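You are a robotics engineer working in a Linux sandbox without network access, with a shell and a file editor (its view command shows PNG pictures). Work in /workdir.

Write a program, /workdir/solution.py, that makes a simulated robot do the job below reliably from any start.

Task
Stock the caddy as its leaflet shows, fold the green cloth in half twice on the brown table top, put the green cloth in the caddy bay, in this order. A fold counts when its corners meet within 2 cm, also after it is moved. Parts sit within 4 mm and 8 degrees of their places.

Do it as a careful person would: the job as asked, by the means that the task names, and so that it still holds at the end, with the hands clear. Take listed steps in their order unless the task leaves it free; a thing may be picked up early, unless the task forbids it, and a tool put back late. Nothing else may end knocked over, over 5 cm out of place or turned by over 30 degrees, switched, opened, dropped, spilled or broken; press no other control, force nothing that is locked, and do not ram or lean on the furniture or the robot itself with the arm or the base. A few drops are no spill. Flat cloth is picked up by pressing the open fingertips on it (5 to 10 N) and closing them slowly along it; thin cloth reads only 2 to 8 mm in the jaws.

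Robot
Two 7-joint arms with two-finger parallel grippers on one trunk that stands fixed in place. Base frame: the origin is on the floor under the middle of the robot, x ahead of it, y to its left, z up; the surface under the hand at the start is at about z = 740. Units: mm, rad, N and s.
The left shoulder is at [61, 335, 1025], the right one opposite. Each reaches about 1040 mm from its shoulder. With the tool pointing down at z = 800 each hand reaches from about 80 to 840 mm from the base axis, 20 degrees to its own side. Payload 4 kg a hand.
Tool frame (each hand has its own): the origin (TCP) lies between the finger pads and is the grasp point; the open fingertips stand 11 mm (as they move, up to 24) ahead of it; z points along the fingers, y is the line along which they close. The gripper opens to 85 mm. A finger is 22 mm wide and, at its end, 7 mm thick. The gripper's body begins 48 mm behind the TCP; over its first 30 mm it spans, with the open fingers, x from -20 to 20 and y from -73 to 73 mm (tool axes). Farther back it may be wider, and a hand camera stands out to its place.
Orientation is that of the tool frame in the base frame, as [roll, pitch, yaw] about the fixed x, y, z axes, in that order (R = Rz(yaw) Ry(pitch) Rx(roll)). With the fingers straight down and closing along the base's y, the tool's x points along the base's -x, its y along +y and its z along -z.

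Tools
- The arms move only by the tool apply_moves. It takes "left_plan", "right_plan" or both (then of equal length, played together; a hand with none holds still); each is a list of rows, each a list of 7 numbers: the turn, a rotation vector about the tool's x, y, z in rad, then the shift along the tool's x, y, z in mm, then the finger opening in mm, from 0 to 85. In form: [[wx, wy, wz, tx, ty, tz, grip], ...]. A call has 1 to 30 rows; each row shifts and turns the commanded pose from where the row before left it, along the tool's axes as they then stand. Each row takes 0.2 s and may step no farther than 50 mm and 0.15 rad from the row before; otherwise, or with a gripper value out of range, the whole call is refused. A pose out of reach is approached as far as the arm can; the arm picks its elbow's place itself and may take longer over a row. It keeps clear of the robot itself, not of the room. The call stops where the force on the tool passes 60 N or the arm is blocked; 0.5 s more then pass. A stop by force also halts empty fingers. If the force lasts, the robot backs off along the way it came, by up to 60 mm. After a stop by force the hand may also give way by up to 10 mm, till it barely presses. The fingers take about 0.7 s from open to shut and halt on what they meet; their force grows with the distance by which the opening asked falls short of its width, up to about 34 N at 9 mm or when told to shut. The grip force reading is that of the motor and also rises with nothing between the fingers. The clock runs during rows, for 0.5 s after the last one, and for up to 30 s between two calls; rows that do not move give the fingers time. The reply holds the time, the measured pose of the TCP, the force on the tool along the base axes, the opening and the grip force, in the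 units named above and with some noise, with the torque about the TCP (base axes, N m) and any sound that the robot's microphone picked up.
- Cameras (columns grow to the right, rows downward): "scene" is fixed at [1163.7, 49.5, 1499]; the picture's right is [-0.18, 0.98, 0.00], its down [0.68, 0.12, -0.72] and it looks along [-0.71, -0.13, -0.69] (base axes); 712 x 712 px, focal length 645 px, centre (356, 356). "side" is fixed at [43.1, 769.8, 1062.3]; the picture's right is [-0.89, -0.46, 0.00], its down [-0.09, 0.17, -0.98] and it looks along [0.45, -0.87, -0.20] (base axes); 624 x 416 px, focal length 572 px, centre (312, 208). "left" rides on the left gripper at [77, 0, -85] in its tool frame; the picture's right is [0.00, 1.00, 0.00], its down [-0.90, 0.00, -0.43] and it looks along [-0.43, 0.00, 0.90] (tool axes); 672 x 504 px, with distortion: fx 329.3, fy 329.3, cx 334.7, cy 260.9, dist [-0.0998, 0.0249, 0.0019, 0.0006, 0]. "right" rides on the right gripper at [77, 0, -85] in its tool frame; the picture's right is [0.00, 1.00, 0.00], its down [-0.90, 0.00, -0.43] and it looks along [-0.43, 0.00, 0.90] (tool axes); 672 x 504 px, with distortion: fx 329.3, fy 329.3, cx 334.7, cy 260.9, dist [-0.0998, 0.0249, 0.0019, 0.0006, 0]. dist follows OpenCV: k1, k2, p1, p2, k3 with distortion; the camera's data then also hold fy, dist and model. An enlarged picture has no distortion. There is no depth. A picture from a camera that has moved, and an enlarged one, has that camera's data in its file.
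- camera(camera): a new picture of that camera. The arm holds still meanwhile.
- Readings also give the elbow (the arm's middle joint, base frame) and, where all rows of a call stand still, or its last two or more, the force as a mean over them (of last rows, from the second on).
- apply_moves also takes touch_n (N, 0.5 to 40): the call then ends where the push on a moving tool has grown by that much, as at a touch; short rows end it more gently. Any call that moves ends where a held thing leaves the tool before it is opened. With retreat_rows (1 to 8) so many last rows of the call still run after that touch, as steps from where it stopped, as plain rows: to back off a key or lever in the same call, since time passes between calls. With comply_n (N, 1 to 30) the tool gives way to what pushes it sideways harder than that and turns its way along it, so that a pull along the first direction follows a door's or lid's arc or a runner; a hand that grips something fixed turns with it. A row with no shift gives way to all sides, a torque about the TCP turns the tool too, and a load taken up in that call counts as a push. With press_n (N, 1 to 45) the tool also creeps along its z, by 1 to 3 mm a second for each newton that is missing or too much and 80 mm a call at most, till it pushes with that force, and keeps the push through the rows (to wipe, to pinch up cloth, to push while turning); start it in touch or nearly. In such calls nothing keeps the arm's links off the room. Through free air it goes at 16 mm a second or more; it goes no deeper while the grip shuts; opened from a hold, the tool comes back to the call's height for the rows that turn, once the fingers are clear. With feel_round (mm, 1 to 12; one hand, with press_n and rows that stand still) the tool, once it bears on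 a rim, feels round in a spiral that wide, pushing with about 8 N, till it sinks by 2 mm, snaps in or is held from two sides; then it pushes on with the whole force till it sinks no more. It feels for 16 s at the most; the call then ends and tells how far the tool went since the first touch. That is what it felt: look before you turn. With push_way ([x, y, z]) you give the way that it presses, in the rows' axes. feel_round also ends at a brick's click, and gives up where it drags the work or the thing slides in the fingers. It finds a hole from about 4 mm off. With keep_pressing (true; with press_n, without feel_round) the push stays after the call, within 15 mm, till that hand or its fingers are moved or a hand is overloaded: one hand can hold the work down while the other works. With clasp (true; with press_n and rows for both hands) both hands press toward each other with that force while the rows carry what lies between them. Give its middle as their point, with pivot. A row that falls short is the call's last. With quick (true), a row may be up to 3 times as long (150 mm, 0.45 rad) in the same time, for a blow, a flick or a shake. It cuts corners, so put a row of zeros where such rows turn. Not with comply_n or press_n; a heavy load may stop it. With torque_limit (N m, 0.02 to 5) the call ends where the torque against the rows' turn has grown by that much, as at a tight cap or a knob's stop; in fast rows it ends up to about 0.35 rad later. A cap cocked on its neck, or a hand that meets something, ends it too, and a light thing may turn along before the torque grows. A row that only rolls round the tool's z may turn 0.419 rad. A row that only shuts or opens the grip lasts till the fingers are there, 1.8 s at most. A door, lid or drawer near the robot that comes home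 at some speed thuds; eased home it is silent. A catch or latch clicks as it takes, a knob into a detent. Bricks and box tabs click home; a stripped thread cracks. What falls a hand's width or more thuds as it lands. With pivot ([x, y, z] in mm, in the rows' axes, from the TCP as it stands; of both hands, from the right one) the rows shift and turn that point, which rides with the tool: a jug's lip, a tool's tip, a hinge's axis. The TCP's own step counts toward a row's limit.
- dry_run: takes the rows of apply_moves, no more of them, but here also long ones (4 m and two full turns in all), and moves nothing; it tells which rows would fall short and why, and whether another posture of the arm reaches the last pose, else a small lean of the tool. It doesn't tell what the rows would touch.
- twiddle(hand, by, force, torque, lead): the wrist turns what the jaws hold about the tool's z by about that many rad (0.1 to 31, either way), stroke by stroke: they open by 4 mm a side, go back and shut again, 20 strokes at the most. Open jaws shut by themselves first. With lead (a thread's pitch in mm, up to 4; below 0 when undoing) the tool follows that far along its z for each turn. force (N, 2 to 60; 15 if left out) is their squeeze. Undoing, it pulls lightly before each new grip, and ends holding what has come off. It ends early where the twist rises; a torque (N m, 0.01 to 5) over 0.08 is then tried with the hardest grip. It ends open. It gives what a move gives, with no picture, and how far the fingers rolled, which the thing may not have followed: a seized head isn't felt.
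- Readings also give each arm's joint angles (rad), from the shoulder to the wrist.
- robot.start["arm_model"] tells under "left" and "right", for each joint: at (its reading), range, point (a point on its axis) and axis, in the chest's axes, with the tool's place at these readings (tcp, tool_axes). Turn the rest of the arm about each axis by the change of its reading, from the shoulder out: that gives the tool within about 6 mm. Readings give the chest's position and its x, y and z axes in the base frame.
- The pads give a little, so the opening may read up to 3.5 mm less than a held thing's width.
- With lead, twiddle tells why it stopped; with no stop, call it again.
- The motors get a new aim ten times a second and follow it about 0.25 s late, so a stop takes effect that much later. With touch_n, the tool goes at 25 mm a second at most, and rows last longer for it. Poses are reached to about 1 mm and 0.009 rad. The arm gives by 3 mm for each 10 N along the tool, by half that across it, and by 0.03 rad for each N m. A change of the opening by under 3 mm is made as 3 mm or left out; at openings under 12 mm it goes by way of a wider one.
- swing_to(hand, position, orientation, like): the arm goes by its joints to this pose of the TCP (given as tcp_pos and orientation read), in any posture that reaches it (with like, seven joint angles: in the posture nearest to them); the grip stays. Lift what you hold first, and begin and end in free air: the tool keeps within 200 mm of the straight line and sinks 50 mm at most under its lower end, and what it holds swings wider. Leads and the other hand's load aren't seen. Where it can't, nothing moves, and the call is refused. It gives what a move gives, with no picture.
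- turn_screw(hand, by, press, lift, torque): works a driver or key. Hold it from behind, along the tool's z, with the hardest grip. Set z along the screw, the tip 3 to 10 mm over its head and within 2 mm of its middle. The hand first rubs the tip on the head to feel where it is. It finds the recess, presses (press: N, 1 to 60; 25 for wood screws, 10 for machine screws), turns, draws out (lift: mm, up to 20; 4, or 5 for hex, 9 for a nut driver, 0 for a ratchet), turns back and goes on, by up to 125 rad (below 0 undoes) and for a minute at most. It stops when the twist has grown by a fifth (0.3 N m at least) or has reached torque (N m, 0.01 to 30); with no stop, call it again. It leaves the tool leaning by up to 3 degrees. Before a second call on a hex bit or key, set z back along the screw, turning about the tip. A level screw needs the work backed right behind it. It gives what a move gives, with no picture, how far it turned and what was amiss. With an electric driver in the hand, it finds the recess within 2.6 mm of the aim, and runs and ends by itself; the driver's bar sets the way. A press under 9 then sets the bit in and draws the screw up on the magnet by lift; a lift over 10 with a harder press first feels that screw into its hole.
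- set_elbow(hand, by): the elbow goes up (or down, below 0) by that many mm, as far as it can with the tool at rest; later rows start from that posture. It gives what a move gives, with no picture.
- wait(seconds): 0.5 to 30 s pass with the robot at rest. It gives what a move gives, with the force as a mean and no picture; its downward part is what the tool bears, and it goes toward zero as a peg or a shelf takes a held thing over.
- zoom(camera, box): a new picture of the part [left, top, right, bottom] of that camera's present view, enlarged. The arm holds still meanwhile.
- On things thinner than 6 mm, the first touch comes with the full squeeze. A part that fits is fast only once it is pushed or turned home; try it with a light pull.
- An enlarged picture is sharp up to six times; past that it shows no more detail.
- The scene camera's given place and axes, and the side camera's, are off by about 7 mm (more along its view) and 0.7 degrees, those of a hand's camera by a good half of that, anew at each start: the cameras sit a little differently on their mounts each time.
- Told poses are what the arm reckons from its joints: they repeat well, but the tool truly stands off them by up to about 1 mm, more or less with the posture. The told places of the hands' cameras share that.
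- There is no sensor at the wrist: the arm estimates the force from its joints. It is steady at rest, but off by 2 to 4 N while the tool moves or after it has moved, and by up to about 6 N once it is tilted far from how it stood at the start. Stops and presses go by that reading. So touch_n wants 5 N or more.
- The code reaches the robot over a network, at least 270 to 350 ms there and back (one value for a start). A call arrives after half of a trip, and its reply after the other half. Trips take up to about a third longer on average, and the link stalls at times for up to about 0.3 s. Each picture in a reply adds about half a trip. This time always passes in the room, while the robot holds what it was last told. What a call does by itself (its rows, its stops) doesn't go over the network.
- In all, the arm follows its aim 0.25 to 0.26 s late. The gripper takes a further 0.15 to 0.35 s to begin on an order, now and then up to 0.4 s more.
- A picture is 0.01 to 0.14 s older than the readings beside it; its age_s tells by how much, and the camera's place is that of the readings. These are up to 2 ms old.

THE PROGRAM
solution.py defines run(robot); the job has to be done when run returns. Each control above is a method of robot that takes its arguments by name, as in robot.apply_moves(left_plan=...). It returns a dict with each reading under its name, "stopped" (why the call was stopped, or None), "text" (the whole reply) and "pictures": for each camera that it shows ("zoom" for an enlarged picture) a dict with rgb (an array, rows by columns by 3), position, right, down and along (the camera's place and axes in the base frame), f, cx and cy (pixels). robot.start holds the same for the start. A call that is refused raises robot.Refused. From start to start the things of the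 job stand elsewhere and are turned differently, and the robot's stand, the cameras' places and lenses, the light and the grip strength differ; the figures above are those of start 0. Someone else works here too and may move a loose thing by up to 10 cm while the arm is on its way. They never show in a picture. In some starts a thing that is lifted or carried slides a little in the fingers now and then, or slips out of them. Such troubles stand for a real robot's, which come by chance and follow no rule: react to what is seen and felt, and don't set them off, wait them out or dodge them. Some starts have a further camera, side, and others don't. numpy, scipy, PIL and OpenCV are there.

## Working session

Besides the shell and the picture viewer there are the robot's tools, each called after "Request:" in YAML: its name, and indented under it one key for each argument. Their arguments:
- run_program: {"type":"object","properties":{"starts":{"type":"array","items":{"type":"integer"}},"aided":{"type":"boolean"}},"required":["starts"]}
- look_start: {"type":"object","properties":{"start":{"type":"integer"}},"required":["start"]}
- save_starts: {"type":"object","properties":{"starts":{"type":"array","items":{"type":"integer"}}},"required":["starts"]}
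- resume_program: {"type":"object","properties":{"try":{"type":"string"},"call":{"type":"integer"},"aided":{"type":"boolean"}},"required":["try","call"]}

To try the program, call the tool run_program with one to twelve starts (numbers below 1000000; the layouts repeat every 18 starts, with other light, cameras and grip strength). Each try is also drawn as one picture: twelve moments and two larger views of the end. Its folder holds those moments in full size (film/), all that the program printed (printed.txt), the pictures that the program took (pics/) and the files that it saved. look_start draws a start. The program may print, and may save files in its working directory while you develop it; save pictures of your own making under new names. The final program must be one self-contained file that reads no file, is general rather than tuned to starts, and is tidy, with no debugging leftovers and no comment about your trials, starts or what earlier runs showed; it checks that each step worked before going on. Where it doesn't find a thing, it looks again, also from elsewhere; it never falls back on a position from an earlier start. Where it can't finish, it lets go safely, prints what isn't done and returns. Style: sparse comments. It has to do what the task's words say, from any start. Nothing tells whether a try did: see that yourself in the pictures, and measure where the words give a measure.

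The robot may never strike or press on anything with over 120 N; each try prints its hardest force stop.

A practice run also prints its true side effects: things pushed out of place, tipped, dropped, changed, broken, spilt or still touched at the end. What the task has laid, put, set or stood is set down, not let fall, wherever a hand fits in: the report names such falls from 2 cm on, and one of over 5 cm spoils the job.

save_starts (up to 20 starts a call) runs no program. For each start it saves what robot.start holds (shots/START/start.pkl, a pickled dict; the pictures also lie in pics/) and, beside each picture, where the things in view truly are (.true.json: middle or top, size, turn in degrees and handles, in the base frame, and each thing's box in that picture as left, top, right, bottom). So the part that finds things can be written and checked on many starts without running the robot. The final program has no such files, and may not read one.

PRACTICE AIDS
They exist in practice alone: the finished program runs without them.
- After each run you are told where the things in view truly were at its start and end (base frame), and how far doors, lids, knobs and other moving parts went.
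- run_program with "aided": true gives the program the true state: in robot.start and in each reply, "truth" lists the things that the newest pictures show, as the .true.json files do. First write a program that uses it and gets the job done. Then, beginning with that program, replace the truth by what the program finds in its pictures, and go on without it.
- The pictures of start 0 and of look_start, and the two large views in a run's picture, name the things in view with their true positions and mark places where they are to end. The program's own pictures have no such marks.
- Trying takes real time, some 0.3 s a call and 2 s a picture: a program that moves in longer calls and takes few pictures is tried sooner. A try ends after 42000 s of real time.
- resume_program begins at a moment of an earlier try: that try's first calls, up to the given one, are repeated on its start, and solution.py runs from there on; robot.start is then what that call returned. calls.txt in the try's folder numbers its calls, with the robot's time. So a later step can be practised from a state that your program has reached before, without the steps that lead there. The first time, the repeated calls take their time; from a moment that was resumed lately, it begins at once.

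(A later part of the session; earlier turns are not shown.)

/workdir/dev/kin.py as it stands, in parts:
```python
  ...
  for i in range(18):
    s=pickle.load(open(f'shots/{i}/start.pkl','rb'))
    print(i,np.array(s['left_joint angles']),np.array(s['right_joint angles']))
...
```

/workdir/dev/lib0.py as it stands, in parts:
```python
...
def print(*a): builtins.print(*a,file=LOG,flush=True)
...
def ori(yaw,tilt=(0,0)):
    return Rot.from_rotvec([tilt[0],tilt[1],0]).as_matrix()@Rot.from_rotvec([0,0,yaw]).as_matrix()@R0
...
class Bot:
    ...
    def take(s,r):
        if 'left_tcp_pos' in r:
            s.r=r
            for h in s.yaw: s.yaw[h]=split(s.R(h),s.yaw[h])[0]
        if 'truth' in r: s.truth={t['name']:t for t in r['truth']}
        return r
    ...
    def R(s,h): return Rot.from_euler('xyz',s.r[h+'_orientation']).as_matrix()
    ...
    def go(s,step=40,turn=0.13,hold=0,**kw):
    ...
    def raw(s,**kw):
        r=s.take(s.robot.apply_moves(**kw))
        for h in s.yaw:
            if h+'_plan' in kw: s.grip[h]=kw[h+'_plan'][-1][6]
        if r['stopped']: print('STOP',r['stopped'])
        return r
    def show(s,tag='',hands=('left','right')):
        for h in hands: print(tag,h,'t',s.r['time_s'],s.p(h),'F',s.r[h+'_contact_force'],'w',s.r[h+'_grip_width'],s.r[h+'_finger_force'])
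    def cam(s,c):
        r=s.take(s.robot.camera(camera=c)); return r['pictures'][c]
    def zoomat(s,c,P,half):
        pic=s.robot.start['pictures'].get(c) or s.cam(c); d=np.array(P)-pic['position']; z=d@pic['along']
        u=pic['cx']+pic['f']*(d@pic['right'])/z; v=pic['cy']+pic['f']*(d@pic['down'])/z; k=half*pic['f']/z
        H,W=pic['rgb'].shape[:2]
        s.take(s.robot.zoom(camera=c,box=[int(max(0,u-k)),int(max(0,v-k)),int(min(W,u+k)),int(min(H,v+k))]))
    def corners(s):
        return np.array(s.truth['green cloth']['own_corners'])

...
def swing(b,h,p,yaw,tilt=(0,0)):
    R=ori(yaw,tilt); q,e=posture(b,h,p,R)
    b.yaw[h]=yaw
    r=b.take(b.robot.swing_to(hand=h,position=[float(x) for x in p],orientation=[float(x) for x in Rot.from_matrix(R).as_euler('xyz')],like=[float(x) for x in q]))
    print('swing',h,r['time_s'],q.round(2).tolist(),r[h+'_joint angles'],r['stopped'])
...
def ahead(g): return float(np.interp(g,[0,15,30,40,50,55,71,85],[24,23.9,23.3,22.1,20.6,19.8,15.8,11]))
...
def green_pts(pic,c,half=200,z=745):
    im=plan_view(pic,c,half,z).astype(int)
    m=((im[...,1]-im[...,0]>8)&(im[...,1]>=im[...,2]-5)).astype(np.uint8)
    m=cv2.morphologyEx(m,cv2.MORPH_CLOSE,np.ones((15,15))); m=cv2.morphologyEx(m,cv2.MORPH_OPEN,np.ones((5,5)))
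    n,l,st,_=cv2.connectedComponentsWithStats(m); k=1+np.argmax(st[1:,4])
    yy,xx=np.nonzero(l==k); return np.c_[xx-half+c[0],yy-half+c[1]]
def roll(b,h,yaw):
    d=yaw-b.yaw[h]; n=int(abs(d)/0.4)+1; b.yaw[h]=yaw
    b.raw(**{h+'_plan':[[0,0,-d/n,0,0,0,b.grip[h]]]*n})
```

View /workdir/dev/a.png

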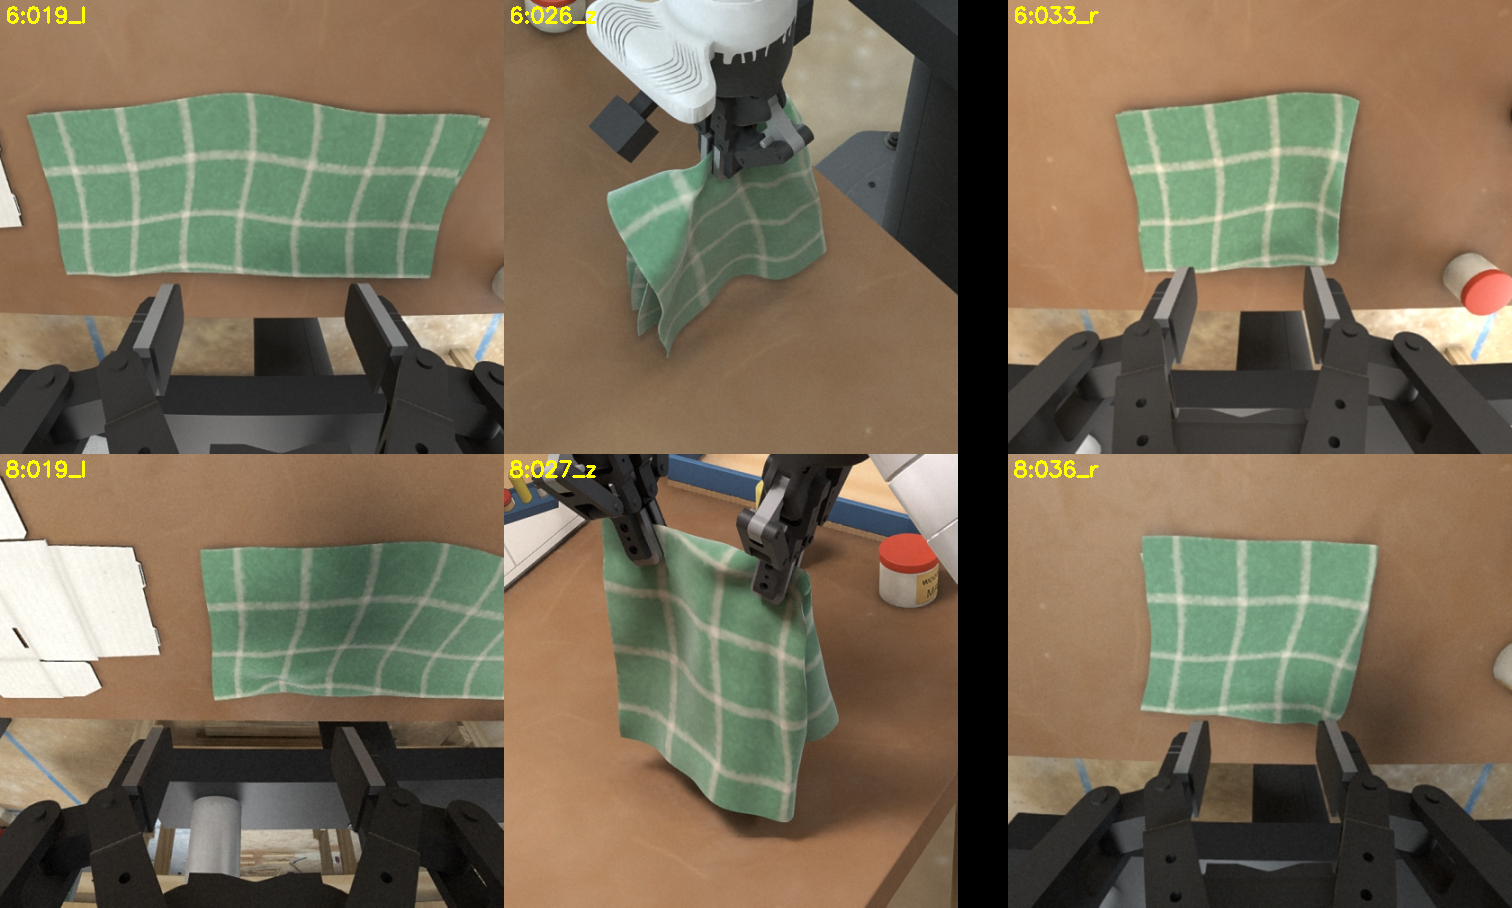

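```bash
cd /workdir
python3 - <<'E'
import pickle
L={i:[round(x) for x in pickle.load(open(f'shots/{i}/start.pkl','rb'))['left_tcp_pos']] for i in range(18)}
open('dev/libx.py','w').write('LAY='+repr(L)+'''
def layout(robot):
    p=np.array(robot.start['left_tcp_pos']); return min(LAY,key=lambda k:np.linalg.norm(p-LAY[k]))
X,Y,Zv=np.eye(3)
xy=lambda p,z: np.array([p[0],p[1],z])
def gaps(b,tag):
    C=b.corners(); t=b.truth['green cloth']
    print(tag,C.astype(int).tolist(),np.array([np.linalg.norm(C[i]-C[j]) for i,j in [(0,1),(3,2),(0,3),(1,2),(0,2),(1,3)]]).round().astype(int),t['top_z'],t['lies_open'],'t',b.r['time_s'],'wall',round(time.time()-T0))
def pinch(b,hands,g0,F=7,way=None,comp=1,step=6):
    b.raw(**{h+'_plan':[[0,0,0,0,0,0,g0]]*3 for h in hands},press_n=F)
    G=list(np.linspace(g0,12,int((g0-12)/step)+2))+[0]
    plans={}
    for h in hands:
        s=0 if way is None else float(b.R(h)[:,1]@way)
        plans[h+'_plan']=[[0,0,0,0,s*(a-c)/2,comp*(ahead(a)-ahead(c))-0.01,float(c)] for a,c in zip(G,G[1:])]+[[0]*7]*3
    b.raw(**plans,press_n=F); b.show('pinch',hands)
def lay(end,d,L,z0,tilt,drag=0):
    t=tilt*np.array([-d[1],d[0]]); e=xy(end,z0)
    return [dict(p=e-d*(L+drag+20)+[0,0,L+18]),dict(p=e-d*(L+drag-10)+[0,0,L-8]),dict(p=e-d*(L+0.45*drag-40)+[0,0,L-45]),dict(p=e-d*(0.45*L+0.1*drag)+[0,0,0.38*L],tilt=t/2),dict(p=e+[0,0,3],tilt=t)]
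def tipw(tip,tilt=(0,0),g=0,**k):
    return dict(p=np.array(tip)-ori(0,tilt)[:,2]*ahead(g),tilt=tilt,**k)
def lean(d,a): return a*np.array([-d[1],d[0]])
def fold1(b,dy=0):
    g0=45
    C=b.corners(); edge=b.truth['brown table top']['top'][0]-340
    Mr,Ml=(C[0]+C[1])/2,(C[3]+C[2])/2
    u=(Ml-Mr)/np.linalg.norm(Ml-Mr); a=np.arctan2(u[1],u[0])-np.pi/2
    P={'left':Ml-35*u,'right':Mr+35*u}
    roll(b,'left',1.5*np.pi); roll(b,'right',0.5*np.pi if b.r['right_joint angles'][6]<0 else -1.5*np.pi)
    swing(b,'left',xy(P['left'],1000),a+1.5*np.pi); swing(b,'right',xy(P['right']-[0,80,0],1000),a+.5*np.pi)
    b.go(**{h:[dict(p=xy(P[h],830),g=g0),dict(z=766)] for h in P})
    pinch(b,list(P),g0)
    Z=764
    b.go(**{h:dict(p=xy(P[h],Z+160)) for h in P},step=25)
    M=(Ml+Mr)/2; M2=np.array([edge+125,M[1]+dy,0]); w=np.linalg.norm(P['left']-P['right'])/2
    b.go(**{h:[dict(d,yaw=b.yaw[h]-a) for d in lay(M2-70*X+s*w*Y,-X,130,Z,0.25,80)] for h,s in (('left',1),('right',-1))},step=20)
    b.go(**{h:dict(g=25) for h in P})
    b.go(**{h:[dict(d=-12*X+[0,0,35]),dict(d=[0,0,100],tilt=(0,0))] for h in P},step=35)
    gaps(b,'fold1')
T0=time.time()
''')
E
cat > dev/e6.py <<'E'
# kind, off from free edge, inset, release tilt, direction (+1: right end goes left), carry
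VAR={0:('conv',76,30,0,1),4:('conv',45,30,0,1),8:('conv',25,30,0,1),10:('conv',45,20,0.6,1),11:('conv',60,40,0.6,1),
     12:('conv',76,35,0.6,-1),16:('conv',45,35,0,-1),6:('conv2',25,30,0,1),13:('conv2',25,35,0.3,-1),
     17:('two',0,0,0,1),2:('two',0,1,0,1),3:('one',0,1,0,1)}
def run(robot):
    b=Bot(robot); kind,off,inset,rt,sg=VAR[layout(robot)]; print('VAR',kind,off,inset,rt,sg)
    bay=b.truth['caddy bay']; cad=b.truth['blue caddy']; Z=764; H=['left','right']
    fold1(b)
    C=b.corners(); u=C[2]+C[3]-C[0]-C[1]; u[2]=0; u/=np.linalg.norm(u); n=np.array([u[1],-u[0],0]); M=xy(C.mean(0),0); a=np.arctan2(u[1],u[0])-np.pi/2
    ln={'left':0.38*u[:2],'right':-0.26*u[:2]}; s2={'left':1,'right':-1}
    if kind[:4]=='conv':
        d=sg*u; g=inset+20; L=182-inset
        if kind=='conv':
            G={'left':M-off*n-L*d}; ln={'left':np.zeros(2)}
            b.go(right=dict(p=[450,-330,980],yaw=np.pi),left=dict(p=xy(G['left']-g/2*d,900),g=g,yaw=a+np.pi))
        else:
            G={'left':M-off*n-L*d,'right':M-(off+100)*n-L*d}
            b.go(left=dict(p=xy(G['left']+[50,200,0],900),g=g,yaw=a+np.pi,tilt=ln['left']),right=dict(p=xy(G['right']-[0,60,0],900),g=g,yaw=a+2*np.pi,tilt=ln['right']))
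        t0=lean(d,-0.04)
        b.go(**{h:[tipw(xy(G[h]-g/2*d,830),ln[h]+t0,g),tipw(xy(G[h]-g/2*d,746+10*np.linalg.norm(ln[h])),ln[h]+t0,g)] for h in G})
        b.cam('left')
        pinch(b,list(G),g,7,d); gaps(b,'pinched'); b.cam('left')
        def arc(h,W): return [tipw(xy(G[h]+(1+s)*L*d,743+z),ln[h]+lean(d,t)) for s,z,t in W]
        b.go(**{h:arc(h,[(-.9,.2*L,-.05),(-.55,.6*L,0),(-.15,.86*L,0),(.15,.86*L,rt*.4)]) for h in G},step=20); gaps(b,'top')
        b.zoomat('scene',M+[0,0,820],200)
        b.go(**{h:arc(h,[(.6,.55*L,rt*.8),(.92,.2*L,rt),(1,8+10*rt+10*np.linalg.norm(ln[h]),rt)]) for h in G},step=20); gaps(b,'down'); b.show('down',list(G))
        b.cam('left')
        b.go(**{h:dict(g=20) for h in G}); gaps(b,'opened')
        b.go(**{h:[dict(d=35*d+[0,0,25*rt]),dict(d=10*d+[0,0,100])] for h in G},step=15)
        end=M
    else:
        g=70; M=M-72*n; L=182-g/2; end=M-(L-40)*u; way=-u*inset; M=M+4*u*inset
        if kind=='one':
            G={'left':M}; ln={'left':np.zeros(2)}
            b.go(right=dict(p=[450,-330,980],yaw=np.pi),left=dict(p=xy(M,900),g=g,yaw=a+np.pi))
        else:
            G={'left':M+50*n,'right':M-50*n}
            b.go(left=dict(p=xy(G['left']+[0,150,0],900),g=g,yaw=a+np.pi,tilt=ln['left']),right=dict(p=xy(G['right']-[0,100,0],900),g=g,yaw=a+2*np.pi))
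        b.go(**{h:[tipw(xy(G[h]+s2[h]*10*n,810),ln[h],g),tipw(xy(G[h],746+10*np.linalg.norm(ln[h])),ln[h],g)] for h in G})
        b.cam('left')
        pinch(b,list(G),g,7,way); gaps(b,'pinched'); b.cam('left')
        P={h:b.p(h) for h in G}
        b.go(**{h:dict(p=xy(P[h],Z+L+40)) for h in G},step=25); gaps(b,'top')
        b.zoomat('scene',M+[0,0,820],200)
        b.go(**{h:[dict(w,tilt=ln[h]+w.get('tilt',0)) for w in lay(end+P[h]-M-way*g/2,-u,L,Z+4,0.2,70)] for h in G},step=20); gaps(b,'down')
        b.cam('left')
        b.go(**{h:dict(g=30) for h in G})
        b.go(**{h:[dict(d=-12*u+[0,0,35]+s2[h]*10*n),dict(d=[0,0,100]+s2[h]*20*n)] for h in G},step=35)
    gaps(b,'fold2')
    b.go(left=[dict(d=[30,100,50]),dict(p=[400,520,1000],tilt=(0,0))])
    C=b.corners(); c=xy(C.mean(0),0)-76*n-sg*91*u; g=50; inset=30 if sg>0 else 35
    b.go(right=dict(p=xy(c-50*u,900),tilt=(0,0),g=g,yaw=np.pi+a))
    pic=b.cam('right')
    Q=green_pts(pic,c); su=Q@u[:2]; sn=Q@n[:2]; mid=np.median(sn); e=np.percentile(su[abs(sn-mid)<15],0.5)
    print('len',np.percentile(su,99.5)-e,'wid',np.ptp(sn))
    G=u*(e+inset-g/2)+n*mid
    b.go(right=[dict(p=xy(G,800)),dict(p=xy(G,750+ahead(g)),tilt=lean(u,-0.04))])
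    pinch(b,['right'],g,7,u); gaps(b,'regrasp')
    L=182-inset+5
    p=b.p('right'); d=np.array(bay['top'])-cad['centre']; d[2]=0; d/=np.linalg.norm(d)
    b.go(right=[dict(p=xy(p+0.3*L*u,Z+0.6*L),tilt=(0,0)),dict(p=xy(p+0.7*L*u,Z+L+70))],step=25); gaps(b,'lifted')
    b.zoomat('scene',b.p('right')-[0,0,100],150)
    end=xy(bay['top'],0)+d*(L-85); yaw=np.arctan2(d[1],d[0])%np.pi; yaw=(yaw+np.pi/2)%np.pi-np.pi/2+(1.5*np.pi if d[0]>0 else 0.5*np.pi)
    b.go(right=dict(p=xy(end-d*(L+10),Z+L+70),yaw=yaw),step=30,turn=0.1)
    b.go(right=[dict(p=xy(end-d*(L+30),Z+L+15))]+lay(end,d,L,Z+12,0.0,15)[1:],step=20); b.show('laid',['right'])
    b.go(right=dict(g=30))
    b.go(right=[dict(d=[0,0,35]),dict(p=xy(bay['top'],950))],step=35)
    b.cam('right'); gaps(b,'bay'); print(bay['top'])
E
cat dev/lib0.py dev/libx.py dev/e6.py > solution.py; python3 -c "import ast;ast.parse(open('solution.py').read())"
```

```text
(no output)
```

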